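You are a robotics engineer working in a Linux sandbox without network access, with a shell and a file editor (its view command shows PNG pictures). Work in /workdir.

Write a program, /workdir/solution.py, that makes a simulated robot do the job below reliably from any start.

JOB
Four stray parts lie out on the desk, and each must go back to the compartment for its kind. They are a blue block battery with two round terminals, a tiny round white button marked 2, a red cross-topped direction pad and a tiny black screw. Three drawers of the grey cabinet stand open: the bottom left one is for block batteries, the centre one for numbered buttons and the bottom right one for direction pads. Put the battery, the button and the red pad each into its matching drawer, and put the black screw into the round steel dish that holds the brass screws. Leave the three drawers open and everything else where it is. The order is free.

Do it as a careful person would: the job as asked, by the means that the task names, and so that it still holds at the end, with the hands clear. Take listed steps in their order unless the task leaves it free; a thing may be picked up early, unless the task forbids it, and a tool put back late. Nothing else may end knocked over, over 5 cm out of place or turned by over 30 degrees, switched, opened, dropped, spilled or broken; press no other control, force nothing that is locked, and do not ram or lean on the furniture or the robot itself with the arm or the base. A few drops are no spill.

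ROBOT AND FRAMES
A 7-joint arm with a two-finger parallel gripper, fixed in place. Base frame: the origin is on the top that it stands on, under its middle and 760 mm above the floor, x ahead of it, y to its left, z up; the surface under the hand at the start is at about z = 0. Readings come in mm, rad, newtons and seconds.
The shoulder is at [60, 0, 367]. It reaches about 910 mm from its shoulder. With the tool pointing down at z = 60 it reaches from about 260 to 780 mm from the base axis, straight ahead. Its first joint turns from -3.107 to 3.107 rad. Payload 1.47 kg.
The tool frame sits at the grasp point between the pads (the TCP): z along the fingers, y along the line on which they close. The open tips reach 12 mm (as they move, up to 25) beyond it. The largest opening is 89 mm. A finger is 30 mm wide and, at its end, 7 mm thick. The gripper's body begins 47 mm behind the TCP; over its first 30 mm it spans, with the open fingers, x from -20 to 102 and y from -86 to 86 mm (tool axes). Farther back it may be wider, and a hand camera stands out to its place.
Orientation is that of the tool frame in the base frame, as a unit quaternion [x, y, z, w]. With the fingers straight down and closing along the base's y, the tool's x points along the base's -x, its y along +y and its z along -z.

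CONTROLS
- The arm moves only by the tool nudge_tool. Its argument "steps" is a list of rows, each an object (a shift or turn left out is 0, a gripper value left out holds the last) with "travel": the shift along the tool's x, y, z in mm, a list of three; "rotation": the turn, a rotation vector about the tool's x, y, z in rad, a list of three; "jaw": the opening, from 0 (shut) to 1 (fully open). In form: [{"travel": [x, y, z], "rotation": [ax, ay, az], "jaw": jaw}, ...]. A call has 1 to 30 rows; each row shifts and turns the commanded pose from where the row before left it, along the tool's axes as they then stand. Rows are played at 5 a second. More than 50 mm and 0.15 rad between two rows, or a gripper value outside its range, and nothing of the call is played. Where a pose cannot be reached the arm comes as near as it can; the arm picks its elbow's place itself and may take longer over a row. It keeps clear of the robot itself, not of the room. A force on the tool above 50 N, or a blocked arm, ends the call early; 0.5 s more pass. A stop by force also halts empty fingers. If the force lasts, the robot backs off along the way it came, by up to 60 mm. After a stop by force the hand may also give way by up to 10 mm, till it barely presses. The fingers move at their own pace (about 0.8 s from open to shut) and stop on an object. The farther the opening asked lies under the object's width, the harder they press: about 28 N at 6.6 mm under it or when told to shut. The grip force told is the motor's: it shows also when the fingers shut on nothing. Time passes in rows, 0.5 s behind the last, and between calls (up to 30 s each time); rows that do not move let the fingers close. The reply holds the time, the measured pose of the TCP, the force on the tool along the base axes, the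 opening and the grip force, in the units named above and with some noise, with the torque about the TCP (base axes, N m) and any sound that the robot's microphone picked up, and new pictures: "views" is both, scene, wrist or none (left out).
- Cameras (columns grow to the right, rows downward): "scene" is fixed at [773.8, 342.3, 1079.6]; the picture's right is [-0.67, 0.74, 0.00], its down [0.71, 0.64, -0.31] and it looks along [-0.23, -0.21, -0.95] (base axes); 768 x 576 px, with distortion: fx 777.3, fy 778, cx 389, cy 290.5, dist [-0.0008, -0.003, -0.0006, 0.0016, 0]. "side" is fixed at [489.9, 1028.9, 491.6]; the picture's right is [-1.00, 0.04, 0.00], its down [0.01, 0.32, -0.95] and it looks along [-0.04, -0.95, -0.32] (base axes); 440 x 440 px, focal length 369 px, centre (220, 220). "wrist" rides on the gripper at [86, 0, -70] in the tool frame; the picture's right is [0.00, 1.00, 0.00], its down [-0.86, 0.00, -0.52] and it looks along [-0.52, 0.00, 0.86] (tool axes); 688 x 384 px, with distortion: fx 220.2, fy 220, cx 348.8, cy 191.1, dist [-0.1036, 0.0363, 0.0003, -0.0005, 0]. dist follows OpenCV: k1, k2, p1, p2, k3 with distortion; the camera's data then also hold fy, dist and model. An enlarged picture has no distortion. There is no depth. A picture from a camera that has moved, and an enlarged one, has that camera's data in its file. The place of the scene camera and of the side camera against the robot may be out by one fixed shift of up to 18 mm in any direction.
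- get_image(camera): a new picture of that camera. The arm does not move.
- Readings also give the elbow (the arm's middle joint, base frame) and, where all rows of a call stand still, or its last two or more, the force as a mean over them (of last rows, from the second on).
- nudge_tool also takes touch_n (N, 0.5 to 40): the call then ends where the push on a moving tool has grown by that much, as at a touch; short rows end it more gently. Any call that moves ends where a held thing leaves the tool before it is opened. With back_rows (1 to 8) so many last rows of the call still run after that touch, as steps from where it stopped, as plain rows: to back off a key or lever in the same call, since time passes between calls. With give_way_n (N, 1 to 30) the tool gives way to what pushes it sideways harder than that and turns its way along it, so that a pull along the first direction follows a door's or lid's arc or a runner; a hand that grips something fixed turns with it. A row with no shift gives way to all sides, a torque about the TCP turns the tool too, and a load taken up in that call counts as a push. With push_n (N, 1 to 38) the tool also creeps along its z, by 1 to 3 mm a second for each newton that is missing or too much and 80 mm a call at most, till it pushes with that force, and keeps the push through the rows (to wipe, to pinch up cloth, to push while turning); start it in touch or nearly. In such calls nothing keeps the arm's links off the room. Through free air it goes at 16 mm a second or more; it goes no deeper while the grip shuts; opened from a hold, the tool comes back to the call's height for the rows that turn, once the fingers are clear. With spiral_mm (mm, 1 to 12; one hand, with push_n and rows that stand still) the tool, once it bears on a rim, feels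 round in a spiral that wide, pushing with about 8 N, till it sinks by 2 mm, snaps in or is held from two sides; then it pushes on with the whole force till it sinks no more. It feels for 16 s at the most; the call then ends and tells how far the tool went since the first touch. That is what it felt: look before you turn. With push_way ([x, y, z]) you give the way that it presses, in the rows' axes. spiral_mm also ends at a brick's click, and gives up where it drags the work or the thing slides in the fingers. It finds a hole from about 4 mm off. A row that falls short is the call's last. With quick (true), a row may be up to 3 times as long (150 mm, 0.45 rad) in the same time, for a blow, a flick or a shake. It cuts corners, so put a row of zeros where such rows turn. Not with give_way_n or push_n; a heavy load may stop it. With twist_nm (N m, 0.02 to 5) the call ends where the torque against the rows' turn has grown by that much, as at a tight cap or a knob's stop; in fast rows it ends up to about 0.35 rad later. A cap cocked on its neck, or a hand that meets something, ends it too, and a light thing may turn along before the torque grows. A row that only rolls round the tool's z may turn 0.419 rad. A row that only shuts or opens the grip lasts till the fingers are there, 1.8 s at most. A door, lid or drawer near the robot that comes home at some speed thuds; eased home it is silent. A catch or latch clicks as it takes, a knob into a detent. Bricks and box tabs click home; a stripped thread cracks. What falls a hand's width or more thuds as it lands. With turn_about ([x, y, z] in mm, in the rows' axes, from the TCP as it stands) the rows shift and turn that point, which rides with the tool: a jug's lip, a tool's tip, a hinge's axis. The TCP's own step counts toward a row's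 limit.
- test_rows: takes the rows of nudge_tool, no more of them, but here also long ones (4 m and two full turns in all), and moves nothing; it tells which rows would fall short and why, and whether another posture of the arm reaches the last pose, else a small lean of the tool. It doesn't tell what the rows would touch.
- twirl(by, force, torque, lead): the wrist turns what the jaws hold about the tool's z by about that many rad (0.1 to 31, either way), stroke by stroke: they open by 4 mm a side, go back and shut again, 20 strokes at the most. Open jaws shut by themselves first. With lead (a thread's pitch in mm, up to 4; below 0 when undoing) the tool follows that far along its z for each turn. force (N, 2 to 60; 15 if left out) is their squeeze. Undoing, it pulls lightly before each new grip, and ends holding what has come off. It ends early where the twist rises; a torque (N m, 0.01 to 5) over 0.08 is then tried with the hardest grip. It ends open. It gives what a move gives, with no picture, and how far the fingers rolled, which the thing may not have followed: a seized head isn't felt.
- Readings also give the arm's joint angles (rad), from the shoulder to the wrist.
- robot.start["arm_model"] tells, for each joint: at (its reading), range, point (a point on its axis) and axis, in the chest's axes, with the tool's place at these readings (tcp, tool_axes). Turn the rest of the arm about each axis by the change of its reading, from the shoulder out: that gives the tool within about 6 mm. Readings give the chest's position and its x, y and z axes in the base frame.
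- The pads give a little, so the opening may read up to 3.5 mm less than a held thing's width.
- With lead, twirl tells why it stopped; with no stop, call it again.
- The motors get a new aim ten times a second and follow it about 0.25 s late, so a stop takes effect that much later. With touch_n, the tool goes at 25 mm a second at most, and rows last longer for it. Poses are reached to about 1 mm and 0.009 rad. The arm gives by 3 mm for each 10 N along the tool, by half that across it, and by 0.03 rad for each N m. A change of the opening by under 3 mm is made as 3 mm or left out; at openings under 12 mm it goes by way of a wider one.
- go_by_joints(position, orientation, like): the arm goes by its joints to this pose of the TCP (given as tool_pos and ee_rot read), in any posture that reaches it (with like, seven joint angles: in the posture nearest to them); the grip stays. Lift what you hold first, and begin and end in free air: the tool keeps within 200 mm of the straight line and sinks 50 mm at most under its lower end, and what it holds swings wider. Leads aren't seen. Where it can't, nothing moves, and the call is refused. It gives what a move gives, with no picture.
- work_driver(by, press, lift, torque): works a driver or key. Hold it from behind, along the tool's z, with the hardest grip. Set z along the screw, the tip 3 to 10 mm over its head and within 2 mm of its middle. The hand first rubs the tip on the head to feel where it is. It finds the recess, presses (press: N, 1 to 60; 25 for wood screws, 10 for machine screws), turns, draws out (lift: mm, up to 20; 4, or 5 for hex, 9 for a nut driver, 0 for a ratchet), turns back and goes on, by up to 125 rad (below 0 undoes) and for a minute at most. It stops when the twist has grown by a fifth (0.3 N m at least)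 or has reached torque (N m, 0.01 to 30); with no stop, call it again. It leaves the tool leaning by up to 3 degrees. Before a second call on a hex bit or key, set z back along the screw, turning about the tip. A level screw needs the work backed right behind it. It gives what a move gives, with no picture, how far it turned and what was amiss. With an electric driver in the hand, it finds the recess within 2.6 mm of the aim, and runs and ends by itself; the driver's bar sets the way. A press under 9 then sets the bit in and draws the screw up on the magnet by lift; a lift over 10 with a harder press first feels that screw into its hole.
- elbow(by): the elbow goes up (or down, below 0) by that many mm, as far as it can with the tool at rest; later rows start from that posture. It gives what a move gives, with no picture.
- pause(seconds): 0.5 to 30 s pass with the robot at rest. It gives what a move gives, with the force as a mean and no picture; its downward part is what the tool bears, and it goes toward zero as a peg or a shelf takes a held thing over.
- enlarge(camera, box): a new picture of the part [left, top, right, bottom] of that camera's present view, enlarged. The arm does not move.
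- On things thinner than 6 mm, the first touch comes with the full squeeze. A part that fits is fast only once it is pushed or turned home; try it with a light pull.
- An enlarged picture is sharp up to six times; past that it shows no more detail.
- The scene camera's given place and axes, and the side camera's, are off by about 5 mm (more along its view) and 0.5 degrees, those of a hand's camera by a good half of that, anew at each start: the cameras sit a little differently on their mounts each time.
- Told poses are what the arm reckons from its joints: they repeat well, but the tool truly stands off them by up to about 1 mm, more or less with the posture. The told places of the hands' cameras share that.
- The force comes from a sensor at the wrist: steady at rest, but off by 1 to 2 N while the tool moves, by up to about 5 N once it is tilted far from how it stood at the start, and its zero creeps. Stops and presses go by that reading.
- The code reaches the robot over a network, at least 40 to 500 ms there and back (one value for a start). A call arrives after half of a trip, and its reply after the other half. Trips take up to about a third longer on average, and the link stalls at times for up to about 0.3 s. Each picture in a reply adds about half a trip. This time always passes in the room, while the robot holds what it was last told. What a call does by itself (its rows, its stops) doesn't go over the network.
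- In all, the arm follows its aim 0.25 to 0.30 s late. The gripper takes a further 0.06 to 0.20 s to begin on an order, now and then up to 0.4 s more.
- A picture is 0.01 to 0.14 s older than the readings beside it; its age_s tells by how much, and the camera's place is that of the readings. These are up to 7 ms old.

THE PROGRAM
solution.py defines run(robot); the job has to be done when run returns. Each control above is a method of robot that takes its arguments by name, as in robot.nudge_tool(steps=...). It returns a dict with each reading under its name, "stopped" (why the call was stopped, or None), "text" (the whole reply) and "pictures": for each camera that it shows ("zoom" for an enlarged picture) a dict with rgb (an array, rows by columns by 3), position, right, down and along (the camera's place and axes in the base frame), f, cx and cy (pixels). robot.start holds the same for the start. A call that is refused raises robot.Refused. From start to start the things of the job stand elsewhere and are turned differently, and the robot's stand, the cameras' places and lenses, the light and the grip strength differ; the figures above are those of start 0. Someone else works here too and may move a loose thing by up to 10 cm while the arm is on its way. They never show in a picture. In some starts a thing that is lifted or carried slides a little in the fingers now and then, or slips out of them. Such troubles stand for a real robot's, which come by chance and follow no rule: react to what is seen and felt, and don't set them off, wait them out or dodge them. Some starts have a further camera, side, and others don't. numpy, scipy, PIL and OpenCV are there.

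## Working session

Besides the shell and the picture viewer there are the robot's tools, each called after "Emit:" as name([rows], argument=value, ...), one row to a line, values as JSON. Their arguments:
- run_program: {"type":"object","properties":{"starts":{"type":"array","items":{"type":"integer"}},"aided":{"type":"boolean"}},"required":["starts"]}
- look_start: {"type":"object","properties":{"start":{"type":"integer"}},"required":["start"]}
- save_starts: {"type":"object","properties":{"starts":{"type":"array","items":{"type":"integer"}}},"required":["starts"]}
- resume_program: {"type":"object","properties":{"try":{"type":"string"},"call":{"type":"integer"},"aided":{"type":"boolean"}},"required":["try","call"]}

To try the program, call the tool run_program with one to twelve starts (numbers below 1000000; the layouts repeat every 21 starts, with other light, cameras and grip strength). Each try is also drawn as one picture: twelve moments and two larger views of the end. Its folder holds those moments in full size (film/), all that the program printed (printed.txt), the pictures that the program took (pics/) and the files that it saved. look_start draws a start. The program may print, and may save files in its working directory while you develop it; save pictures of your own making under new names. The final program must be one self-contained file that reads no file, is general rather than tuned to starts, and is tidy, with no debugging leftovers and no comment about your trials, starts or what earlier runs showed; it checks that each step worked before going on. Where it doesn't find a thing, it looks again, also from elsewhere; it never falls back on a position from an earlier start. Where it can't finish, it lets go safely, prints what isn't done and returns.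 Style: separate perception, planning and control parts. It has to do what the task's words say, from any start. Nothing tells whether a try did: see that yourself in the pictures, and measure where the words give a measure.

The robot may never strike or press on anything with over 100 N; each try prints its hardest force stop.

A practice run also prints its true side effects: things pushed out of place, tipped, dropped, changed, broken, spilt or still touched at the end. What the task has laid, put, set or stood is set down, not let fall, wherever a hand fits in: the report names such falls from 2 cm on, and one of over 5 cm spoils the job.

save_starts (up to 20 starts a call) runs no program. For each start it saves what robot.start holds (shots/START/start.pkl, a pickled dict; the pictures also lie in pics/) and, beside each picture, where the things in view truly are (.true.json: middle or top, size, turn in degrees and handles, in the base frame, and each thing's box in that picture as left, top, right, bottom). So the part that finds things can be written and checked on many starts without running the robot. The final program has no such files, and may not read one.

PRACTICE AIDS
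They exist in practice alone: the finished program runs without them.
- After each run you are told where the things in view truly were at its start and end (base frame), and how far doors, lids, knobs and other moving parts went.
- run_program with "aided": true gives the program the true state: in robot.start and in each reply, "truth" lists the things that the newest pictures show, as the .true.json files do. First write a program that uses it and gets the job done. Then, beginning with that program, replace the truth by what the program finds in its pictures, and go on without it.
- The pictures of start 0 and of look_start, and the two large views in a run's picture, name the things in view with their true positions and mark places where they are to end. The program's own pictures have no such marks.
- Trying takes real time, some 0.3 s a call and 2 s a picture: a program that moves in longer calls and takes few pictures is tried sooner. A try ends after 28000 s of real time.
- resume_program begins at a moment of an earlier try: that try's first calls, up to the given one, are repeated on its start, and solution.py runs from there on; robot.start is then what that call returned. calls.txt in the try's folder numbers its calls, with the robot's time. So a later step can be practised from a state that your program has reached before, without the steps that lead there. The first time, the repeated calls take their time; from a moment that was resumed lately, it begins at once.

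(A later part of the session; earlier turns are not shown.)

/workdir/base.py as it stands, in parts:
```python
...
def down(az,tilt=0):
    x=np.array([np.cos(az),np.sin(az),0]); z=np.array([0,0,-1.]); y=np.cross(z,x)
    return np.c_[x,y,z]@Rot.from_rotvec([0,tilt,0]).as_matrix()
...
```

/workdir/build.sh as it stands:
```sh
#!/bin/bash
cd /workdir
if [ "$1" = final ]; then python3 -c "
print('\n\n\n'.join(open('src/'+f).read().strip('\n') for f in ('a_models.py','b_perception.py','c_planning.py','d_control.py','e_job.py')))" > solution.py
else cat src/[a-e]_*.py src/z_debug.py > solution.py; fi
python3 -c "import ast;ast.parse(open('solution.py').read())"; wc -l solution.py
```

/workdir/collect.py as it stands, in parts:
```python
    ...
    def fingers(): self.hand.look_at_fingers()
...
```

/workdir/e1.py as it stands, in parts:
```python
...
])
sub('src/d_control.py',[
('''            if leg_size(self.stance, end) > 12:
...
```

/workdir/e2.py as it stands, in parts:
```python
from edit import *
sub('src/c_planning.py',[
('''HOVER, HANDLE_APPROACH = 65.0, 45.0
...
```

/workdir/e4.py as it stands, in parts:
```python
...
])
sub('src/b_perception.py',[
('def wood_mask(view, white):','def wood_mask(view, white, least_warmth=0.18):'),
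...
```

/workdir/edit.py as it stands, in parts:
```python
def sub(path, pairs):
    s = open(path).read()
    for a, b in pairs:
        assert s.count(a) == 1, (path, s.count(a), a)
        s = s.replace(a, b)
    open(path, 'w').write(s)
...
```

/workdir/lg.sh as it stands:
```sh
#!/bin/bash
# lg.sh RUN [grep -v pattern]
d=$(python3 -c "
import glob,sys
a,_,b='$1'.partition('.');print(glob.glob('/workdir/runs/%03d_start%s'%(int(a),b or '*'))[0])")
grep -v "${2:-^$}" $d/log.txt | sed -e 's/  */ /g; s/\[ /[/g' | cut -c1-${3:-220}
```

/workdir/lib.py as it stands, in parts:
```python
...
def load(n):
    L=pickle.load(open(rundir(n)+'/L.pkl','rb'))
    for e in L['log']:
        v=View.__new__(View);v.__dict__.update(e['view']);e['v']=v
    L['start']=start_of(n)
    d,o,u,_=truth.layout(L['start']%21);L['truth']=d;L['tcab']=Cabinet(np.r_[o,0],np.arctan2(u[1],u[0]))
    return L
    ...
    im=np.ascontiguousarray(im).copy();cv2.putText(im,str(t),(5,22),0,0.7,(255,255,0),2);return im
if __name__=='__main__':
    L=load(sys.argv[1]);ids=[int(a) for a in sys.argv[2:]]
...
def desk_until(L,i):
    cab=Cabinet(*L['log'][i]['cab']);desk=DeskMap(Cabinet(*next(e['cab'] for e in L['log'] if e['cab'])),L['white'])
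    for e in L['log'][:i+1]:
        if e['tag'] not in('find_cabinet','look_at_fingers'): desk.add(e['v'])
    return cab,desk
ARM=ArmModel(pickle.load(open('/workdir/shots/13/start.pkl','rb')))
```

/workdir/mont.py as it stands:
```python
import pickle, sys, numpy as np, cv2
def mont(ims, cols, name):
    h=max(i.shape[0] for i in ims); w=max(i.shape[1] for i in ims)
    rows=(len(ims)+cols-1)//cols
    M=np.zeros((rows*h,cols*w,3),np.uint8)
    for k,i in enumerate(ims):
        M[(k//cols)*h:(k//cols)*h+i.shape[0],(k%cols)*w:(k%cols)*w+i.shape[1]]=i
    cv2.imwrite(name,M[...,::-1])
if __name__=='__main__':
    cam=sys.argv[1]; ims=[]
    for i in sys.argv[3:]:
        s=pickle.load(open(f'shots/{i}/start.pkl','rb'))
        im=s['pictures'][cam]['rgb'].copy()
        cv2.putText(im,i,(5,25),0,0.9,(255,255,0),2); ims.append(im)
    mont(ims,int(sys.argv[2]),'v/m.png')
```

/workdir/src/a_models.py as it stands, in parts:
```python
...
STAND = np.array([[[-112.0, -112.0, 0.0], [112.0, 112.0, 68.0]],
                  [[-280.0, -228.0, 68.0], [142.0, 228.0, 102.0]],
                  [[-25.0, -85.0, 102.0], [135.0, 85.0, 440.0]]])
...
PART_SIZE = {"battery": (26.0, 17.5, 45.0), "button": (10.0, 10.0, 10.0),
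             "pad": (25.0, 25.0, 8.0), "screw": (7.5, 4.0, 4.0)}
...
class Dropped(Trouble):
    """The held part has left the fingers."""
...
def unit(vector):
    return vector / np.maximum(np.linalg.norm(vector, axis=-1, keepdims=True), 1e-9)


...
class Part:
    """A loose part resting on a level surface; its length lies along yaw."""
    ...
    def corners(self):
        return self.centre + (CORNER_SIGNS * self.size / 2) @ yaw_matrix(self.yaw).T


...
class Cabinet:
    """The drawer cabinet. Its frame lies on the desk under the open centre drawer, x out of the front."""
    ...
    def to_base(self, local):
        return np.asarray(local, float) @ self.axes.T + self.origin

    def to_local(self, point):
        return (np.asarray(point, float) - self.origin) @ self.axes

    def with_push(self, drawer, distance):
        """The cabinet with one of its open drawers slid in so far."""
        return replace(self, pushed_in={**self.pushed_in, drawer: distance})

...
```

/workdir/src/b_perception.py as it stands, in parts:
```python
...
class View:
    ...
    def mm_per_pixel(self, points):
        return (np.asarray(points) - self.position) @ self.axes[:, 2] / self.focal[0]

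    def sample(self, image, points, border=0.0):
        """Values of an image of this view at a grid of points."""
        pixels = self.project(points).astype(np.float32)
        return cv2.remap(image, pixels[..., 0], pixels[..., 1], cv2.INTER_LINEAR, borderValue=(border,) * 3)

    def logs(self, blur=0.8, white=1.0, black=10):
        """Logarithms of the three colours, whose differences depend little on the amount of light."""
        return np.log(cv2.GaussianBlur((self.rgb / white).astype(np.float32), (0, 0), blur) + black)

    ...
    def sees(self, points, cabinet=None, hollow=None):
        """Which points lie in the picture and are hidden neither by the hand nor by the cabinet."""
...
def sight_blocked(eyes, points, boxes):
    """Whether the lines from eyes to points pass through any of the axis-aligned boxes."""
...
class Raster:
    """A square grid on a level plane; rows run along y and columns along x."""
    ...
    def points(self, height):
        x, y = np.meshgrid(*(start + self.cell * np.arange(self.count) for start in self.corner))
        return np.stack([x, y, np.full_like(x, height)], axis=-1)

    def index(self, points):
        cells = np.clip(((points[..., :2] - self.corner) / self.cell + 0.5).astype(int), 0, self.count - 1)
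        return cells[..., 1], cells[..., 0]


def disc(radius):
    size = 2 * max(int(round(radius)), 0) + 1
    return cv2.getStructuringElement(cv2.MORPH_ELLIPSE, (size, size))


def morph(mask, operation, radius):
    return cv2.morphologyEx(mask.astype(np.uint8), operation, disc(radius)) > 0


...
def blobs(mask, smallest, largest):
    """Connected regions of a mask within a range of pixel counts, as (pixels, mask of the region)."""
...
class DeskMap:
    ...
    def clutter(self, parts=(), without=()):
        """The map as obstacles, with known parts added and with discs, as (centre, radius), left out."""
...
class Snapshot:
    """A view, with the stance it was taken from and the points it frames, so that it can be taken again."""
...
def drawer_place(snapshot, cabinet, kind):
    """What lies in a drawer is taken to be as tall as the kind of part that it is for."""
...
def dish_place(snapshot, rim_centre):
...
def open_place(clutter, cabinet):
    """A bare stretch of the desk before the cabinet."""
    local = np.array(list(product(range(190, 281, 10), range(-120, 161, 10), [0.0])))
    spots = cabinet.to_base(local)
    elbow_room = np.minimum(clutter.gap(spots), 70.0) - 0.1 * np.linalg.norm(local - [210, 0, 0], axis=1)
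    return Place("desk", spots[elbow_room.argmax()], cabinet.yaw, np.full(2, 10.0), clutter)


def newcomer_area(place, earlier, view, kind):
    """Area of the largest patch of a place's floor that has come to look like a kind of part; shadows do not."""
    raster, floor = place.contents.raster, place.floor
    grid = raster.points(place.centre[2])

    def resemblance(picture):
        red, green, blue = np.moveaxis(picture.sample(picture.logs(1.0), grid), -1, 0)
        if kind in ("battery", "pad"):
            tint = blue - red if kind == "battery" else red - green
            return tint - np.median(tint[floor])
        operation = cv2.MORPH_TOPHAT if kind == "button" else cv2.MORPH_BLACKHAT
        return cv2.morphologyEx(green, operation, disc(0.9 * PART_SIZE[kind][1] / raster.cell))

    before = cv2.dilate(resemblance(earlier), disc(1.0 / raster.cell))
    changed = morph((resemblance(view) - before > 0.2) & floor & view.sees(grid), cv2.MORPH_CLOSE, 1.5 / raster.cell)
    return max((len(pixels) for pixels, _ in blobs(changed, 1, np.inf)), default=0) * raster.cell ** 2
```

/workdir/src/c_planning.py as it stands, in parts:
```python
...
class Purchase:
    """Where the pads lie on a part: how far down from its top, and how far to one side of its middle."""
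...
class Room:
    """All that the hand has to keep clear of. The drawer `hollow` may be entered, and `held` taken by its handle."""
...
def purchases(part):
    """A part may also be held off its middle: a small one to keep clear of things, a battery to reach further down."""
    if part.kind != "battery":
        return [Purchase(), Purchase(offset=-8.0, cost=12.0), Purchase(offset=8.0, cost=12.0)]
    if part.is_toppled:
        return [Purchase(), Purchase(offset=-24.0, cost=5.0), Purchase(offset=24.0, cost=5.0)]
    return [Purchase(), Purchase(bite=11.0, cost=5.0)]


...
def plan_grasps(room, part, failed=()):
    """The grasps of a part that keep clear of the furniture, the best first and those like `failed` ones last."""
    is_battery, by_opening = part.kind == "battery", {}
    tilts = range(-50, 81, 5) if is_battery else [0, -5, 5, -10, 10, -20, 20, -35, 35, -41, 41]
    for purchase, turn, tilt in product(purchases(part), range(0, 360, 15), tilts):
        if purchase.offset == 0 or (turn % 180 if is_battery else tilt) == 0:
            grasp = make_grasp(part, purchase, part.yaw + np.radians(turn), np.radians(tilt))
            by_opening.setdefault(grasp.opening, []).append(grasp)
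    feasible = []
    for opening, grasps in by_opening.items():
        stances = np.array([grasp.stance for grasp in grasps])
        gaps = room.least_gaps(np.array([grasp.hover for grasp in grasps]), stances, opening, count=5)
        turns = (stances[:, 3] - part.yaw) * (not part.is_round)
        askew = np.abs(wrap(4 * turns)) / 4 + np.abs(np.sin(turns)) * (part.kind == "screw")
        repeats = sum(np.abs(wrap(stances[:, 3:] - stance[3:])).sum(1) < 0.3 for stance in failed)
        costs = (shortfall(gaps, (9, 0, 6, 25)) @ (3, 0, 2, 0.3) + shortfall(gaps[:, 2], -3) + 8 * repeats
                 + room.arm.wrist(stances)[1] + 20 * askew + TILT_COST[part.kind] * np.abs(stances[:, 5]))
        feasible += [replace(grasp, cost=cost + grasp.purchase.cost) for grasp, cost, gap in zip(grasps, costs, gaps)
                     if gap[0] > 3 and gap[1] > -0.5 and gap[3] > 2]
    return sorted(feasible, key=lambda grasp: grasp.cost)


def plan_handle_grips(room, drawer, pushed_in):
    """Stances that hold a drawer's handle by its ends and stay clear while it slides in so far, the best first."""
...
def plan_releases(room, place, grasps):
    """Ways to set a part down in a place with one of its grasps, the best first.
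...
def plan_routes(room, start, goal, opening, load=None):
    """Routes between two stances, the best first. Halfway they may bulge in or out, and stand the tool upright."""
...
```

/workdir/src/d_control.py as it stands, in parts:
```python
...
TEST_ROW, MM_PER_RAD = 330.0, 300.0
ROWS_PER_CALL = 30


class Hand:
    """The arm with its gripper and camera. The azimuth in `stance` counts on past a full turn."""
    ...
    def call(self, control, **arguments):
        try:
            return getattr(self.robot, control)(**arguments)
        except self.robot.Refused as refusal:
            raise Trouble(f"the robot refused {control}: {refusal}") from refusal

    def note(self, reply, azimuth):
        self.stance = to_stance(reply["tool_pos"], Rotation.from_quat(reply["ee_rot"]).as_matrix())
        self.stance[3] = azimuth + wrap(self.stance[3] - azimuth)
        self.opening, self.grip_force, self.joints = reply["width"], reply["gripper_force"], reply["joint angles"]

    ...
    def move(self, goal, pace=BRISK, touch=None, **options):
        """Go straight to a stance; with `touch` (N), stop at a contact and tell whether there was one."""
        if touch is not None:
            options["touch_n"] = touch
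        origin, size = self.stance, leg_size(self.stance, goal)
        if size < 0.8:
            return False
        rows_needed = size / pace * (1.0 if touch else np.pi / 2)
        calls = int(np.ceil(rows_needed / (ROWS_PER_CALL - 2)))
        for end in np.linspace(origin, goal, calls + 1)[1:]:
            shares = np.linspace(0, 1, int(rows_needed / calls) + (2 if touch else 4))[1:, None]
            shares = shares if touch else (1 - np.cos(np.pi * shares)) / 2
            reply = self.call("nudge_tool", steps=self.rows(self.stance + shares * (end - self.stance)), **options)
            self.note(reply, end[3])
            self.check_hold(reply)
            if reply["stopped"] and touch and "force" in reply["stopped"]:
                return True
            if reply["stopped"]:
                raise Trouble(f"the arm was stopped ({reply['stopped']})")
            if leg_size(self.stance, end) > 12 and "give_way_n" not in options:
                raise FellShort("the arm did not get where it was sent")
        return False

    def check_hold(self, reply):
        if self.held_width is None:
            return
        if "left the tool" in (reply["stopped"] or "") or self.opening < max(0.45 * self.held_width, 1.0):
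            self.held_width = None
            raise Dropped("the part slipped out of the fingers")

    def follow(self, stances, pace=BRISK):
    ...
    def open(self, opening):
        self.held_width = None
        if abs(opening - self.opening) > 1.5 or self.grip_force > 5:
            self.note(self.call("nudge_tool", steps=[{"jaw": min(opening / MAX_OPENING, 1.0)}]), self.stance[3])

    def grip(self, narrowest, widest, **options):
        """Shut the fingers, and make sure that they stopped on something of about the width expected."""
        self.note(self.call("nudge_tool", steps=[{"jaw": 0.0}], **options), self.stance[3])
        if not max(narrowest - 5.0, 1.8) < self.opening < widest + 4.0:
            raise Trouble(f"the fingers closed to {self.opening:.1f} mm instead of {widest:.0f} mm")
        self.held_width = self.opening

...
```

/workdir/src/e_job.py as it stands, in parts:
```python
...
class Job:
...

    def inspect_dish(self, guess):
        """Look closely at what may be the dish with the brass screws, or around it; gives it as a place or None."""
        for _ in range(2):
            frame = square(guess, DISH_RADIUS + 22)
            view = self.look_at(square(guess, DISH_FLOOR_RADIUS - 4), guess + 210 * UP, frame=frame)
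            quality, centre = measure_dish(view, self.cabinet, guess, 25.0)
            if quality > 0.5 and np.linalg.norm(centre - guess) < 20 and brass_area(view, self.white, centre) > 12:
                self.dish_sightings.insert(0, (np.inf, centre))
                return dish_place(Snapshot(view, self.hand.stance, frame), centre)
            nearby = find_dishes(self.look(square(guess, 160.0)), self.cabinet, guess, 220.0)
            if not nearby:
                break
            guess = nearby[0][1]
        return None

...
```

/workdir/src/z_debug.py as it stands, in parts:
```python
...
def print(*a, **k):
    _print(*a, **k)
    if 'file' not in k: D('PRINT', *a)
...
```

Emit:
resume_program(try="runs/030_start60", call=697, aided=true)

```text
start 60: the program ran to its end; ended at 1738 s after 28 calls; force stops 0; side effects: spare battery was dropped, not set down; block battery was let fall 6 cm into its place; picture: runs/033_start60/film.png
truly, at the start (base frame, mm): block battery middle [689.0, 17.0, 24.0], turned -74.0 degrees; face button middle [498.0, 161.0, 5.0], turned 136.0 degrees; middle middle spares cabinet drawer inside top [712.0, 45.0, 89.0], turned -135.0 degrees; red direction pad middle [460.0, 61.0, 4.0], turned 39.0 degrees; bottom right spares cabinet drawer inside top [630.0, -37.0, 12.0], turned -135.0 degrees; screw dish middle [279.0, 184.0, 12.0], turned -56.0 degrees; white cell pack middle [441.0, -13.0, 5.0], turned -132.0 degrees; blue cell pack middle [473.0, -40.0, 5.0], turned -140.0 degrees
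truly, at the end (base frame, mm): block battery middle [641.0, 52.0, 24.0], turned -48.0 degrees; bottom right spares cabinet drawer inside top [630.0, -37.0, 12.0], turned -135.0 degrees; screw dish middle [279.0, 184.0, 12.0], turned -56.0 degrees; repair card middle [361.0, 389.0, 0.0], turned -135.0 degrees; rubber stamp middle [474.0, 502.0, 39.0], turned -135.0 degrees; open ink pad middle [530.0, 417.0, 6.0], turned -135.0 degrees; white cell pack middle [441.0, -13.0, 5.0], turned -132.0 degrees; blue cell pack middle [473.0, -40.0, 5.0], turned -140.0 degrees
truly, parts that move: bottom right spares cabinet drawer slides from 0 (shut) to 125 (open) mm: 119.8 at the start, 119.8 to 119.8 on the way, 119.8 at the end; middle middle spares cabinet drawer slides from 0 (shut) to 125 (open) mm: 120.3 at the start, 120.3 to 120.3 on the way, 120.3 at the end; charge key slides from 0 (shut) to 2 (open) mm: -0 at the start, -0 to -0 on the way, -0 at the end; store key slides from 0 (shut) to 2 (open) mm: -0 at the start, -0 to -0 on the way, -0 at the end; inner thumbstick turns from 0 (shut) to 22 (open) degrees: 0 at the start, 0 to 0 on the way, 0 at the end; left trigger turns from 0 (shut) to 18 (open) degrees: -0 at the start, -0 to -0 on the way, -0 at the end
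here scene []
here side []
here wrist []
(330, 60, 60) scene []
(330, 60, 60) side []
(330, 60, 60) wrist []
(300, 20, 60) scene []
(300, 20, 60) side []
(300, 20, 60) wrist []
(330, 290, 60) scene []
(330, 290, 60) side []
(330, 290, 60) wrist []
(230, 330, 60) scene []
(230, 330, 60) side []
(230, 330, 60) wrist []
```

```bash
cd /workdir && for r in 12.11 22.9 23.34; do echo == $r; ./lg.sh $r 'xxx' 260 | sed 's/ q \[.*\]//' | grep -B4 -A16 -E "left the tool" | grep -E "w 3.6|left the tool|Part\(screw" | cut -c1-170; done; python3 -c "
from lib import *
for o,y,ps in [((746.3,79),135,[(287.4,-54)]),((712.6,42.3),134.75,[(308.6,-2.8),(392,-96)])]:
  c=Cabinet(np.r_[o,0],np.radians(y))
  for p in ps: print(c.to_local(np.r_[p,0]))
"; grep -h -A1 "LOOK.*confirm_dish" runs/02[5-9]*/log.txt runs/030*/log.txt | grep -v "^--" | paste - - | cut -c1-150
```

```text
== 12.11
 #229 nudge 1 [122.6 330.2 25.3] w 3.6 F [0.6 0. 0.7] 
 #230 nudge 6 [177.9 330.5 37. ] w 3.6 F [0.3 -0.4 0.5] 
 #231 nudge 4 [178.1 329.9 59.4] w 3.6 F [0.4 -0.3 0.4] 
 #232 nudge 13 [294.6 330.5 59. ] w 0.0 F [0.3 -0.2 0.3] stopped in row 9: the held thing left the tool; the commanded pose is now the measured one 
 find_parts [Part(screw [109.9 -339.8] yaw 90 h 4 q 1.00)] 0.1s
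== 22.9
 #178 nudge 1 [127.3 322.3 25. ] w 3.6 F [-0.6 -0.1 4.1] 
 #179 nudge 5 [127.8 322.3 55.8] w 3.6 F [0.1 -0.1 0.2] 
 #180 nudge 6 [176.8 322. 56.8] w 3.6 F [0.2 -0.3 0.4] 
 #181 nudge 23 [226.8 301.2 76.3] w 0.0 F [0. 0.2 0.2] stopped in row 12: the held thing left the tool; the commanded pose is now the measured on 
== 23.34
 #63 nudge 11 [208.4 4.1 101.8] w 0.0 F [-0.3 -0.1 1.2] stopped in row 10: the held thing left the tool; the commanded pose is now the measured on 
 #225 nudge 1 [120.1 316.9 25.6] w 3.6 F [-1.3 1. 6.3] 
 #226 nudge 6 [124.1 311.4 49.1] w 0.0 F [0.1 -0.3 0.4] stopped in row 3: the held thing left the tool; the commanded pose is now the measured one 
 find_parts [Part(screw [392.1 -96. ] yaw 13 h 4 q 1.00), Part(screw [566.2 4.5] yaw 52 h 4 q 0.62), Part(screw [299.2 79.2] yaw 171 h 4 q 0.37), Part(screw [437.1 -39.6]
 #250 nudge 1 [120.6 317.6 25.7] w 3.6 F [0.4 0.4 4.7] 
 #251 nudge 5 [122.8 320.3 58.9] w 3.6 F [0.2 0.3 0. ] 
 #252 nudge 3 [121.6 320.2 72.4] w 3.6 F [0.3 0.1 0.1] 
 #253 nudge 9 [222.1 319.7 72.8] w 3.6 F [0.3 0.3 0.3] 
 #254 nudge 24 [252.4 304.7 82.2] w 0.0 F [-0.2 0.2 0.8] stopped in row 18: the held thing left the tool; the commanded pose is now the measured on 
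[230.45 418.54   0.  ]
[252.39 318.67   0.  ]
[127.49 325.05   0.  ]
LOOK 30 confirm_dish f 321 eye [447. 241. 169.] [59. -0.  0.]	   measure_dish [0.68, [249.  189.2  24. ]] 0.1s
LOOK 32 confirm_dish f 388 eye [381. 287. 165.] [-15.  -3.  -0.]	   measure_dish [0.71, [191.  155.2  24. ]] 0.1s
LOOK 29 confirm_dish f 503 eye [553. 345. 145.] [ -5.   4. -13.]	   measure_dish [0.77, [ 182.7 -100.6   24. ]] 0.1s
LOOK 29 confirm_dish f 319 eye [387. 281. 167.] [137.   0.   0.]	   measure_dish [0.75, [300.7  63.1  24. ]] 0.1s
LOOK 28 confirm_dish f 333 eye [301. 294. 154.] [-34.   0.  -6.]	   measure_dish [0.64, [ 214.2 -118.5   24. ]] 0.1s
LOOK 43 confirm_dish f 558 eye [353. 634. 143.] [-90.   0. -16.]	   measure_dish [0.67, [ 115.1 -232.3   24. ]] 0.1s
LOOK 25 confirm_dish f 327 eye [194. 277. 167.] [309.  -0.   0.]	   measure_dish [0.76, [321.5 129.1  24. ]] 0.1s
LOOK 25 confirm_dish f 495 eye [378. 261. 165.] [360.  -1.  -0.]	   measure_dish [0.74, [170.6 191.8  24. ]] 0.1s
LOOK 25 confirm_dish f 350 eye [491. 255. 160.] [411.  -0.  -2.]	   measure_dish [0.74, [158.9 240.2  24. ]] 0.1s
LOOK 25 confirm_dish f 447 eye [509. 193. 171.] [447.  -0.   0.]	   measure_dish [0.73, [279.6 253.7  24. ]] 0.1s
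LOOK 25 confirm_dish f 390 eye [361. 174. 169.] [102.   0.  -0.]	   measure_dish [0.67, [423.1 166.3  24. ]] 0.1s
LOOK 40 confirm_dish f 371 eye [475. 249. 168.] [106.  -0.   0.]	   measure_dish [0.70, [219.8 193.7  24. ]] 0.1s
LOOK 30 confirm_dish f 332 eye [313. 160. 158.] [66.  0. -0.]	   measure_dish [0.76, [374.4 111.7  24. ]] 0.1s
LOOK 45 confirm_dish f 335 eye [198. 250. 163.] [-26.  -0.   0.]	   measure_dish [0.69, [352.6  75.6  24. ]] 0.1s
LOOK 51 confirm_dish f 381 eye [366. 277. 167.] [-11.  -0.  -0.]	   measure_dish [0.76, [244.6 190.6  24. ]] 0.1s
LOOK 25 confirm_dish f 352 eye [247. 202. 173.] [22. -0.  0.]	   measure_dish [0.69, [349.7  78.6  24. ]] 0.1s
LOOK 42 confirm_dish f 592 eye [357. 635. 150.] [-89.  -1. -12.]	   measure_dish [0.63, [ 113.7 -230.8   24. ]] 0.1s
LOOK 25 confirm_dish f 401 eye [347. 126. 171.] [350.  -0.   0.]	   measure_dish [0.76, [288.8 286.3  24. ]] 0.1s
LOOK 36 confirm_dish f 502 eye [458. 610. 159.] [-90.  -0.   0.]	   measure_dish [0.65, [  56.9 -250.3   24. ]] 0.1s
LOOK 37 confirm_dish f 387 eye [405. 260. 155.] [23. -0. -8.]	   measure_dish [0.63, [176.4 136.5  24. ]] 0.1s
LOOK 25 confirm_dish f 367 eye [336. 264. 165.] [74.  0. -0.]	   measure_dish [0.78, [300.2  53.4  24. ]] 0.1s
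LOOK 27 confirm_dish f 313 eye [429. 291. 159.] [142.   0.  -0.]	   measure_dish [0.76, [262.5  90.8  24. ]] 0.1s
LOOK 25 confirm_dish f 321 eye [348. 311. 183.] [399.   0.   7.]	   measure_dish [0.71, [222.8 138.5  24. ]] 0.1s
```

```bash
cd /workdir && ./build.sh; cat > t60.py <<'EOF'
from lib import *
L=load('30.57');a,b=L['log'][10],L['log'][13];cab=Cabinet(*L['log'][11]['cab'])
print(a['stance'],b['stance'],a['v'].position,b['v'].position, a['v'].mount_error,b['v'].mount_error)
place=drawer_place(Snapshot(a['v'],a['stance'],None),cab,'battery')
grid=place.contents.raster.points(place.centre[2]);ims=[]
for e in(a,b):
    v=e['v'];r,g,bl=np.moveaxis(v.sample(v.logs(1.0),grid),-1,0);t=bl-r;print(np.median(t[place.floor]));t=t-np.median(t[place.floor])
    ims+= [np.clip(v.sample(v.rgb,grid).astype(int)*2,0,255).astype(np.uint8),cv2.cvtColor(np.clip(128+t*200,0,255).astype(np.uint8)*place.floor,cv2.COLOR_GRAY2RGB)]
print(newcomer_area(place,a['v'],b['v'],'battery'))
mont(ims,2,'v/m.png')
EOF
python3 t60.py; ./lg.sh 30.57 xxx 200 | sed -n '/^LOOK 10 /,/^LOOK 14 /p' | sed 's/ q \[.*\]//'
```

```text
2177 solution.py
[738.2  162.2  194.6    0.2   -0.02   0.16] [738.2  162.4  194.5    0.2   -0.02   0.16] [804.95 175.26 275.83] [805.53 174.98 274.96] [-5.66  1.16  1.19] [-5.66  1.16  1.19]
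-0.13412142
-0.11144924
419.625
LOOK 10 look_into f 387 eye [27. -109. 276.] [11. -1. 9.]
 measure_push -1.00 0.2s
 fit_cabinet [Cab([747.1 79. ] 135.01), 0.73] 0.3s
 #39 nudge 5 [101.8 6.9 195.6] w 88.9 F [0.1 0.2 0. ] 
 #40 nudge 15 [358.3 202.5 138.4] w 88.9 F [-0.1 0.3 0. ] 
LOOK 11 inspect f 498 eye [315. 136. 209.] [13. -0. 1.]
 find_parts [Part(battery [429.9 209. ] yaw 103 h 45 q 1.00)] 0.2s
 #43 nudge 12 [336.3 173.8 391.2] w 88.9 F [-0.2 0.4 -0.1] 
 #44 go_by 0 [335. 173.4 390.1] w 88.9 F [-0.3 0.2 0. ] 
 straighten None 0.8s
 #45 nudge 3 [334.8 174.5 390.2] w 88.9 F [0. 0.3 -0.1] 
 #46 go_by 0 [335.3 173.5 390.2] w 88.9 F [-0.1 0.3 0.1] 
 straighten None 0.8s
 #48 nudge 24 [334.7 174. 389.4] w 88.9 F [-0.1 0.3 -0.2] 
 #49 nudge 9 [335.8 173.5 390.6] w 88.9 F [0. 0.1 0. ] 
 plan_transfer [Rel(b19 o0 w 18 gtilt -35 gcost 3 at [-6. -132. 40.] [11. 1. -39.] drop 19 h 5 sink 8 cost 17), Route([[336, 174, 391], [274, 145, 164], [280, 155, 109]]), Route([[311, 135, 55], [311,
 #51 nudge 1 [335.7 173.5 390.8] w 33.1 F [0. 0.1 0. ] 
 #52 nudge 11 [273.5 145.5 163.9] w 33.1 F [0.2 0.3 0.4] 
 #53 nudge 5 [279.8 155.4 108.5] w 33.1 F [0.2 0.1 0.1] 
LOOK 12 look_again f 709 eye [191. 214. 119.] [-77. -0. -35.]
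 find_parts [Part(battery [427.9 210.8] yaw 103 h 45 q 1.00)] 0.3s
 look_again Part(battery [427.9 210.8] yaw 103 h 45 q 1.00) 0.4s
 #55 nudge 10 4.0 [309.2 137.5 61.6] w 33.1 F [0.2 -0.1 0. ] 
 #56 nudge 8 2.5 [312.9 135.2 55.6] w 33.1 F [0.3 0.2 0. ] 
 #57 nudge 1 [312.6 136.2 55.6] w 17.6 F [0.1 0. 0. ] 
 #58 nudge 5 [312.4 135.8 88.2] w 17.6 F [0.2 0. -0.4] 
 #59 nudge 22 [278.8 109.2 103.1] w 17.6 F [0.2 0.2 -0.5] 
 #60 nudge 22 [246.1 80.6 119. ] w 17.6 F [0.3 0.2 -0.4] 
 #61 nudge 22 [176.9 -30.7 134.3] w 17.6 F [0. 0.6 -0.7] 
 #62 nudge 22 [119.1 -124.1 146.7] w 0.0 F [-0.2 0.6 -0.5] stopped in row 17: the held thing left the tool; the commanded pose is now the measured on 
PRINT battery: the part slipped out of the fingers
 #63 nudge 1 [119.1 -124.2 147.1] w 88.9 F [-0.1 0.3 -0.3] 
 #65 nudge 4 [119.1 -124.5 179. ] w 88.9 F [-0.3 0.2 -0.1] 
 #66 nudge 5 [148.9 -60.6 179. ] w 88.9 F [-0.2 0.1 0. ] 
 #67 nudge 20 [106.4 -56. 186.6] w 88.9 F [0. 0.4 -0.3] 
 #68 nudge 20 [65.3 -52.7 194.5] w 88.9 F [-0.2 0.3 0.1] 
LOOK 13 retake f 388 eye [27. -109. 275.] [11. -1. 9.]
 measure_push 5.00 0.2s
 newcomer_area 419.62 0.0s
PRINT battery: put away
 #71 nudge 7 [71.8 59.4 248.3] w 88.9 F [-0.2 0.2 0.2] 
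LOOK 14 look_into f 354 eye [33. 11. 335.] [9. 0. 14.]
```

View /workdir/v/m.png

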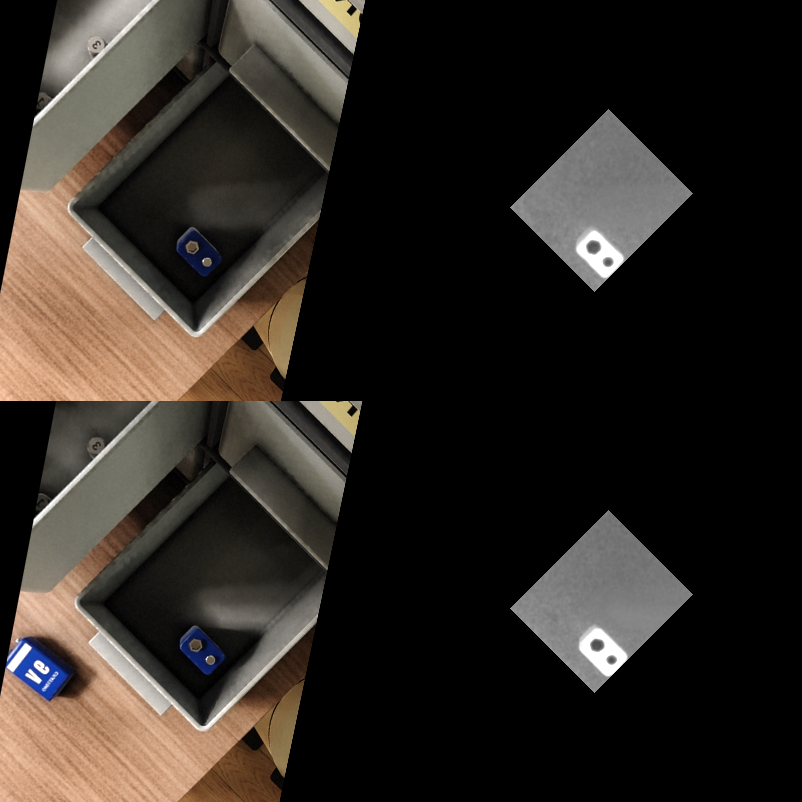

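```bash
cd /workdir && cat > t61.py <<'EOF'
from lib import *
import os,re
def areas(place, earlier, view, kind):
    raster, floor = place.contents.raster, place.floor
    grid = raster.points(place.centre[2])
    def resemblance(picture):
        red, green, blue = np.moveaxis(picture.sample(picture.logs(1.0), grid), -1, 0)
        if kind in ("battery", "pad"):
            tint = blue - red if kind == "battery" else red - green
            return tint - np.median(tint[floor])
        operation = cv2.MORPH_TOPHAT if kind == "button" else cv2.MORPH_BLACKHAT
        return cv2.morphologyEx(green, operation, disc(0.9 * PART_SIZE[kind][1] / raster.cell))
    a,b=resemblance(earlier),resemblance(view);seen=floor&view.sees(grid)&earlier.sees(grid);out=[]
    for x,y in((a,b),(b,a)):
        ch=morph((y-cv2.dilate(x,disc(1/raster.cell))>0.2)&seen,cv2.MORPH_CLOSE,1.5/raster.cell)
        s=[len(p)*raster.cell**2 for p,_ in blobs(ch,1,np.inf)]
        out+=[max(s,default=0),sum(s)]
    return out
for d in sorted(glob.glob('runs/02[0-9]_*')+glob.glob('runs/030*')):
    if not os.path.exists(d+'/L.pkl'): continue
    n=os.path.basename(d).replace('_start','.');L=load(n);log=L['log'];txt=open(d+'/log.txt').read()
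    for i,e in enumerate(log):
        if e['tag']!='retake': continue
        js=[j for j in range(i) if log[j]['tag'] in('look_into','inspect_dish','confirm_dish') and np.linalg.norm(log[j]['v'].position-e['v'].position)<40]
        if not js: continue
        j=js[-1];cab=Cabinet(*log[j+1]['cab']);s=Snapshot(log[j]['v'],None,None)
        if log[j]['tag']=='look_into':
            y=cab.to_local(e['v'].position)[1];kind='battery' if y<-60 else 'pad' if y>60 else 'button';place=drawer_place(s,cab,kind)
        else:
            m=re.search(r'LOOK %d .*\n.*measure_dish \[[\d.]+, \[(.*?)\]'%j,txt)
            kind='screw';place=dish_place(s,np.array(m.group(1).split(),float))
        r=areas(place,s.view,e['v'],kind);k=0.3*PART_SIZE[kind][0]*PART_SIZE[kind][1]
        print(kind,n,j,i,np.round(np.array(r)/k,1),flush=True)
EOF
python3 t61.py | sort > t61.out; wc -l t61.out; python3 - <<'EOF'
import re
for l in open('/workdir/t61.out'):
    v=[float(x) for x in re.search(r'\[(.*)\]',l).group(1).split()]
    if v[0]<1.8 or v[3]>0.3: print(l,end='')
EOF
```

```text
107 t61.out
battery 025.53 10 14 [7.3 9.2 1.1 1.6]
battery 028.46 10 13 [4.6 4.7 0.3 0.5]
battery 028.48 10 13 [5.3 6.6 3.1 3.2]
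battery 028.49 10 13 [0. 0. 0. 0.]
battery 028.51 10 13 [4.6 8.  1.6 2.2]
battery 029.0 10 13 [7.7 8.1 0.3 0.6]
battery 030.100 14 17 [4.8 5.7 0.8 1.1]
battery 030.57 10 13 [3.1 3.1 0.9 1.3]
button 025.42 14 17 [0.  0.  0.1 0.1]
button 028.49 22 27 [0. 0. 0. 0.]
button 028.51 14 17 [0.1 0.2 1.  1.2]
button 028.51 18 22 [0. 0. 0. 0.]
button 028.51 23 27 [0. 0. 0. 0.]
button 029.0 17 23 [0. 0. 0. 0.]
button 029.0 24 28 [0. 0. 0. 0.]
button 030.100 18 21 [0. 0. 0. 0.]
button 030.54 23 28 [10.2 11.2  0.4  0.4]
button 030.56 21 24 [0. 0. 0. 0.]
pad 029.0 34 37 [0. 0. 0. 0.]
pad 029.0 38 42 [0. 0. 0. 0.]
screw 025.53 29 30 [1.1 1.5 0.  0. ]
screw 025.59 28 29 [3.  3.3 2.  2.2]
screw 028.45 25 26 [3.4 3.5 2.4 2.4]
screw 029.0 51 52 [2.5 2.5 3.8 3.8]
screw 029.9 25 26 [2.4 2.4 0.3 0.6]
screw 030.56 37 38 [1.2 1.4 0.  0. ]
screw 030.60 87 90 [0. 0. 0. 0.]
```

```bash
cd /workdir && python3 - <<'EOF'
s=open('t61.py').read()
s=s.replace("""    for x,y in((a,b),(b,a)):
        ch=morph((y-cv2.dilate(x,disc(1/raster.cell))>0.2)&seen,cv2.MORPH_CLOSE,1.5/raster.cell)
        s=[len(p)*raster.cell**2 for p,_ in blobs(ch,1,np.inf)]
        out+=[max(s,default=0),sum(s)]
""","""    for r in(1,4,7):
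        ch=morph((b-cv2.dilate(a,disc(r/raster.cell))>0.2)&seen,cv2.MORPH_CLOSE,1.5/raster.cell)
        out+=[max([len(p)*raster.cell**2 for p,_ in blobs(ch,1,np.inf)],default=0)]
    out+=[(((b>t)&seen).sum()-((a>t)&seen).sum())*raster.cell**2 for t in(0.2,0.35)]
""").replace("        r=areas","        if kind=='screw':continue\n        r=areas")
open('t62.py','w').write(s)
EOF
python3 t62.py | sort | paste - - | column -t -s$'\t'
```

```text
bash: column: command not found
```

```bash
cd /workdir && python3 t62.py | sort > t62.out; cut -c1-60 t62.out | paste - - 
```

```text
battery 025.42 10 13 [8.7 8.1 7.5 8.8 7.4]	battery 025.43 10 15 [3.9 3.7 3.6 3.9 3.2]
battery 025.53 10 14 [7.3 7.2 7.1 7.3 6.2]	battery 025.55 14 17 [4.4 4.3 4.3 4.5 4. ]
battery 025.59 10 13 [4.1 4.  3.9 4.1 3.8]	battery 025.79 14 17 [4.5 4.4 4.3 4.7 3.8]
battery 028.44 10 13 [4.5 4.4 4.4 4.5 4. ]	battery 028.45 10 13 [4.8 4.5 4.5 4.9 4.1]
battery 028.46 10 13 [4.6 4.6 4.5 4.9 4.1]	battery 028.47 10 13 [4.8 4.7 4.6 4.9 4.5]
battery 028.48 10 13 [5.3 5.1 5.  4.2 3.5]	battery 028.49 10 13 [0.  0.  0.  0.1 0. ]
battery 028.49 14 18 [7.6 7.5 7.4 7.6 7.1]	battery 028.50 15 18 [4.8 4.6 4.4 4.9 4. ]
battery 028.51 10 13 [4.6 4.5 4.4 4.6 4.3]	battery 029.0 10 13 [7.7 7.5 7.2 7.9 6.2]
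battery 029.9 10 13 [4.3 4.2 4.1 4.3 3.4]	battery 030.100 14 17 [4.8 4.6 4.5 5.  4.1]
battery 030.52 10 13 [4.7 4.2 4.1 4.6 3.7]	battery 030.54 14 19 [4.3 4.2 4.2 4.5 3.8]
battery 030.56 17 20 [4.6 4.4 4.3 4.8 4.1]	battery 030.57 10 13 [3.1 1.8 1.3 0.2 0.4]
battery 030.61 10 15 [4.6 4.5 4.4 4.1 3.6]	battery 030.62 10 13 [5.  4.8 4.7 5.3 4.5]
button 025.42 14 17 [ 0.   0.   0.  -1.  -1.4]	button 025.42 18 22 [ 4.6  4.5  4.4 15.3  5. ]
button 025.43 19 24 [4.3 2.8 2.7 0.8 2.4]	button 025.53 18 21 [2.8 2.7 2.7 7.5 2.9]
button 025.55 18 21 [ 3.8  2.8  2.8 11.8  2.5]	button 025.59 17 20 [4.  2.9 2.9 6.  2.8]
button 027.79 14 19 [4.8 4.6 4.  8.  4. ]	button 028.44 14 17 [3.  2.9 2.8 5.6 2.1]
button 028.45 14 17 [6.6 2.9 2.9 8.6 3.2]	button 028.46 14 17 [7.2 6.9 6.3 7.3 4.5]
button 028.47 14 17 [2.8 2.7 2.7 9.7 2.9]	button 028.48 14 17 [ 4.4  3.4  3.2 10.2  5.5]
button 028.49 22 27 [ 0.   0.   0.  -3.5  0.4]	button 028.49 28 32 [4.7 4.4 3.9 8.  4.6]
button 028.50 19 22 [ 3.2  3.1  3.1 10.7  2.8]	button 028.51 14 17 [0.1 0.  0.  3.  0.1]
button 028.51 18 22 [ 0.   0.   0.  -3.5  0.2]	button 028.51 23 27 [ 0.   0.   0.   2.8 -0.3]
button 028.51 28 32 [3.6 3.4 3.2 6.6 4.5]	button 029.0 17 23 [ 0.   0.   0.  -2.2 -0.9]
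button 029.0 24 28 [0.  0.  0.  1.8 0.1]	button 029.0 29 33 [4.9 4.5 4.  5.8 4.2]
button 029.9 14 17 [2.9 2.8 2.8 7.6 3.1]	button 030.100 18 21 [ 0.   0.   0.  -0.8 -0.1]
button 030.100 22 28 [ 4.   3.6  2.9 10.4  5. ]	button 030.52 14 17 [2.9 2.8 2.8 7.4 3.4]
button 030.54 23 28 [10.2  7.8  7.2 11.6  6.3]	button 030.56 21 24 [ 0.   0.   0.   1.6 -0.7]
button 030.56 25 29 [4.5 4.4 4.3 9.2 4.2]	button 030.57 14 17 [ 2.8  2.7  2.7 -0.1  2.3]
button 030.60 79 82 [3.1 3.1 3.1 8.1 3.4]	button 030.61 16 19 [ 7.1  6.5  5.4 10.3  4.9]
button 030.62 14 17 [ 6.7  6.2  5.9 12.   4.3]	pad 025.42 23 26 [2.8 2.8 2.8 2.8 2.5]
pad 025.43 25 28 [2.9 2.9 2.9 2.9 2.6]	pad 025.53 22 25 [2.9 2.8 2.8 2.9 2.6]
pad 025.55 22 25 [3.  3.  3.  3.  2.7]	pad 025.59 21 24 [2.9 2.9 2.9 2.9 2.7]
pad 025.79 36 39 [3.2 3.1 3.1 3.2 3. ]	pad 028.44 18 21 [2.9 2.8 2.8 2.9 2.4]
pad 028.45 18 21 [3.1 3.  3.  3.1 2.7]	pad 028.46 18 21 [2.9 2.8 2.8 2.8 2.5]
pad 028.47 18 21 [2.6 2.6 2.6 2.6 2.2]	pad 028.48 18 21 [3.  3.  3.  3.  2.8]
pad 028.49 33 36 [2.8 2.8 2.8 2.7 2.5]	pad 028.50 23 26 [3.  3.  3.  3.  2.7]
pad 028.51 36 41 [2.9 2.9 2.9 2.9 2.4]	pad 029.0 34 37 [0. 0. 0. 0. 0.]
pad 029.0 38 42 [0. 0. 0. 0. 0.]	pad 029.0 43 47 [3.7 3.7 3.7 3.7 3.3]
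pad 029.9 18 21 [2.8 2.8 2.8 2.8 2.5]	pad 030.100 32 38 [3.2 3.2 3.2 3.3 3. ]
pad 030.52 18 21 [3.  3.  2.9 3.  2.7]	pad 030.54 29 32 [3.  3.  3.  3.  2.8]
pad 030.56 30 33 [2.9 2.9 2.8 2.9 2.5]	pad 030.57 18 21 [2.7 2.7 2.7 2.7 2.4]
pad 030.60 83 86 [3.  3.  3.  3.  2.7]	pad 030.61 20 23 [3.  3.  3.  2.9 2.6]
pad 030.62 18 21 [2.9 2.9 2.9 2.9 2.6]	
```

```bash
cd /workdir && cp -r src src_bak4 && cat edit.py && python3 - <<'EOF'
from edit import *
sub('src/b_perception.py',[('''    """Area of the largest patch of a place's floor that has come to look like a kind of part; shadows do not."""
''','''    """Area of the largest patch of a place's floor that has come to look like a kind of part; shadows do not.

    What lay in a drawer before may have shifted with it, so there the whole of such area must have grown, too.
    """
'''),
('''    before = cv2.dilate(resemblance(earlier), disc(1.0 / raster.cell))
    changed = morph((resemblance(view) - before > 0.2) & floor & view.sees(grid), cv2.MORPH_CLOSE, 1.5 / raster.cell)
    return max((len(pixels) for pixels, _ in blobs(changed, 1, np.inf)), default=0) * raster.cell ** 2
''','''    before, now, seen = resemblance(earlier), resemblance(view), floor & view.sees(grid)
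    changed = (now - cv2.dilate(before, disc(1.0 / raster.cell)) > 0.2) & seen
    patches = blobs(morph(changed, cv2.MORPH_CLOSE, 1.5 / raster.cell), 1, np.inf)
    cells = max((len(pixels) for pixels, _ in patches), default=0)
    if place.drawer is not None:
        cells = min(cells, (now[seen] > 0.35).sum() - (before[seen] > 0.35).sum())
    return float(cells * raster.cell ** 2)
''')])
sub('src/d_control.py',[('''            self.check_hold(reply)
            if reply["stopped"] and touch''','''            if self.check_hold(reply):
                return self.move(goal, pace, touch, **options)
            if reply["stopped"] and touch'''),
('''        if self.held_width is None:
            return
        if "left the tool" in (reply["stopped"] or "") or self.opening < max(0.45 * self.held_width, 1.0):
            self.held_width = None
            raise Dropped("the part slipped out of the fingers")
''','''        """Make sure that a part is still held; tells whether the arm stopped only because it turned in the fingers."""
        if self.held_width is None:
            return False
        gave_way, earlier = "left the tool" in (reply["stopped"] or ""), self.held_width
        if gave_way:
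            self.shut()
        if self.opening < EMPTY_OPENING:
            self.held_width = None
            raise Dropped("the part slipped out of the fingers")
        self.held_width = self.opening
        return gave_way and self.opening < earlier - 1.0
'''),
('''    def grip(self, narrowest, widest, **options):
        """Shut the fingers, and make sure that they stopped on something of about the width expected."""
        self.note(self.call("nudge_tool", steps=[{"jaw": 0.0}], **options), self.stance[3])
        if not max(narrowest - 5.0, 1.8) <''','''    def shut(self, **options):
        self.note(self.call("nudge_tool", steps=[{"jaw": 0.0}], **options), self.stance[3])

    def grip(self, narrowest, widest, **options):
        """Shut the fingers, and make sure that they stopped on something of about the width expected."""
        self.shut(**options)
        if not max(narrowest - 5.0, EMPTY_OPENING) <'''),
('''ROWS_PER_CALL = 30
''','''ROWS_PER_CALL = 30
# Fingers that shut further than this hold nothing.
EMPTY_OPENING = 1.8
''')])
sub('src/c_planning.py',[('''    """A part may also be held off its middle: a small one to keep clear of things, a battery to reach further down."""
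    if part.kind != "battery":
        return [Purchase(), Purchase(offset=-8.0, cost=12.0), Purchase(offset=8.0, cost=12.0)]
    if part.is_toppled:
        return [Purchase(), Purchase(offset=-24.0, cost=5.0), Purchase(offset=24.0, cost=5.0)]
    return [Purchase(), Purchase(bite=11.0, cost=5.0)]
''','''    """A part may also be held off its middle: to keep clear of things, or to let a battery reach further down."""
    if part.is_toppled:
        return [Purchase(), Purchase(offset=-24.0, cost=5.0), Purchase(offset=24.0, cost=5.0)]
    aside = [Purchase(offset=-9.0, cost=14.0), Purchase(offset=9.0, cost=14.0)]
    return [Purchase(), *[Purchase(bite=11.0, cost=5.0)] * (part.kind == "battery"), *aside]
'''.replace('9.0','8.0').replace('14.0','12.0')),
('''        if purchase.offset == 0 or (turn % 180 if is_battery else tilt) == 0:
''','''        if purchase.offset == 0 or (turn % (180 if part.is_toppled else 90) if is_battery else tilt) == 0:
''')])
EOF
cat > t63.py <<'EOF'
from lib import *
L=load('30.60');cab,desk=desk_until(L,29)
def trial(part,cab):
    without=[(part.centre,part.radius+5+part.size[2]/6),(np.array([690,16,0]),30)]
    room=Room(ARM,cab,(desk.clutter([],without),))
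    gs=plan_grasps(room,part)
    if not gs: return 'nograsp'
    place=open_place(room.clutter[0],cab)
    rs=plan_releases(room,place,gs)[:8]
    for r in rs:
        rr=list(islice(plan_routes(replace(room,clutter=(*room.clutter,place.contents)),r.grasp.stance,r.stance,r.grasp.release_opening,r.grasp.load),1))
        if rr: return 'ok w%.0f o%.0f t%.0f c%.0f'%(r.grasp.width,r.grasp.purchase.offset,np.degrees(r.grasp.stance[5]),r.grasp.cost)
    return 'noroute %d'%len(rs)
if __name__=='__main__':
  p=Part('battery',np.array([645.1,50.4,22.5]),np.radians(132),PART_SIZE['battery'])
  print(cab.to_local(p.centre),cab.pushed_in)
  print(trial(p,cab))
  rng=np.random.default_rng(0)
  for k in range(30):
    size=PART_SIZE['battery'] if k%3 else (45.,26.,17.5)
    loc=np.array([rng.uniform(-20,90),rng.uniform(-45,45),size[2]/2]);yaw=rng.uniform(0,np.pi)
    p=Part('battery',cab.to_base(loc),cab.yaw+yaw,size)
    c=cab.to_local(p.corners())
    if np.abs(c[:,1]).max()>61 or c[:,0].min()<-29: continue
    c0=replace(cab,pushed_in={});c1=c0.with_push((0,1),108);nb=(1 if loc[1]>0 else -1,0)
    res=[]
    for cc in(c0,c1,c1.with_push(nb,108)):
        res.append(trial(p,cc))
        if res[-1].startswith('ok'):break
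    h=len(plan_handle_grips(Room(ARM,c1,(desk.clutter([p],[(np.array([690,16,0]),30),(np.array([645,50,0]),30)]),)),nb,108)) if len(res)==3 else ''
    print(loc.round(),round(np.degrees(yaw)),res,h,flush=True)
EOF
python3 t63.py
```

```text
def sub(path, pairs):
    s = open(path).read()
    for a, b in pairs:
        assert s.count(a) == 1, (path, s.count(a), a)
        s = s.replace(a, b)
    open(path, 'w').write(s)
def between(path, a, b, new):
    s = open(path).read()
    assert s.count(a) == 1, (path, s.count(a), a)
    i = s.index(a); j = s.index(b, i + len(a)) if b else len(s)
    open(path, 'w').write(s[:i] + new + s[j:])
[53.7  43.74 22.5 ] {(-1, 0): 0.0, (0, 1): 109.0, (1, 0): 0.0}
ok w26 o8 t5 c27
[ 50. -21.   9.] 7 ['ok w26 o-24 t60 c23'] 
[47. 21. 22.] 98 ['nograsp', 'ok w24 o0 t15 c9'] 
[83. 28.  9.] 0 ['ok w26 o24 t-30 c8'] 
[ 74. -42.  22.] 131 ['nograsp', 'ok w30 o0 t10 c6'] 
[-1. 33. 22.] 97 ['nograsp', 'nograsp', 'ok w26 o0 t-25 c4'] 7
[13. -7.  9.] 5 ['nograsp', 'nograsp', 'ok w45 o0 t55 c18'] 8
[-6. 15. 22.] 116 ['nograsp', 'nograsp', 'ok w31 o0 t-50 c31'] 7
[ 48. -10.  22.] 179 ['ok w18 o-8 t75 c25'] 
[88. 17.  9.] 117 ['ok w50 o0 t65 c30'] 
[ 56. -10.  22.] 24 ['ok w24 o0 t75 c19'] 
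[59.  2. 22.] 56 ['ok w31 o0 t65 c23'] 
[33. 35.  9.] 168 ['nograsp', 'nograsp', 'ok w26 o0 t35 c4'] 7
[19.  6. 22.] 58 ['nograsp', 'ok w26 o0 t-20 c8'] 
[ 45. -15.  22.] 70 ['ok w31 o0 t80 c43'] 
[ 78. -25.   9.] 112 ['nograsp', 'ok w26 o0 t20 c4'] 
[-11.  30.  22.] 142 ['nograsp', 'nograsp', 'ok w31 o0 t-50 c43'] 7
[ 6. 34. 22.] 11 ['nograsp', 'nograsp', 'ok w18 o0 t-25 c4'] 7
[ 17. -31.   9.] 81 ['nograsp', 'nograsp', 'ok w45 o0 t-20 c3'] 8
[ 68. -24.  22.] 9 ['ok w18 o0 t55 c25'] 
[ 25. -27.  22.] 16 ['nograsp', 'nograsp', 'ok w18 o0 t-30 c4'] 7
[ 44. -18.   9.] 121 ['nograsp', 'ok w52 o0 t20 c17'] 
[ 2. 40. 22.] 66 ['nograsp', 'nograsp', 'ok w30 o0 t-20 c10'] 7
[-8. 12. 22.] 167 ['nograsp', 'ok w18 o8 t-20 c28'] 
[27. 11. 22.] 179 ['nograsp', 'ok w18 o0 t-5 c11'] 
[84. -4. 22.] 136 ['ok w28 o0 t-45 c15'] 
[35.  3.  9.] 141 ['nograsp', 'nograsp', 'ok w50 o0 t-25 c14'] 7
[26. 21. 22.] 128 ['nograsp', 'ok w18 o0 t35 c9'] 
[ 83. -35.  22.] 131 ['nograsp', 'ok w26 o0 t5 c1'] 
```

```bash
cd /workdir && cat > t64.py <<'EOF'
from lib import *
L=load('30.60');log=L['log']
r=Raster(np.array([260,100,0.]),260,0.5);g=r.points(1.0)
def mosaic(ids):
    best=np.full(g.shape[:2],1e9);im=np.zeros(g.shape,np.uint8)
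    for i in ids:
        v=log[i]['v'];s=v.sees(g)&~sight_blocked(v.position,g,STAND[1:]);m=np.abs(v.mm_per_pixel(g))/np.abs(unit(g-v.position)[...,2]);u=s&(m<best)
        im[u]=v.sample(v.rgb,g)[u];best[u]=m[u]
    return im
im=mosaic(range(90,135))
im=(255*(im/255.)**0.6).astype(np.uint8)
for p in[(395.7,-94.7),(299.8,137.3)]:
    y,x=r.index(np.array(p));cv2.circle(im,(int(x),int(y)),12,(255,0,0),1)
cv2.imwrite('v/m.png',im[::-1,:,::-1])
EOF
python3 t64.py
```

```text
(no output)
```

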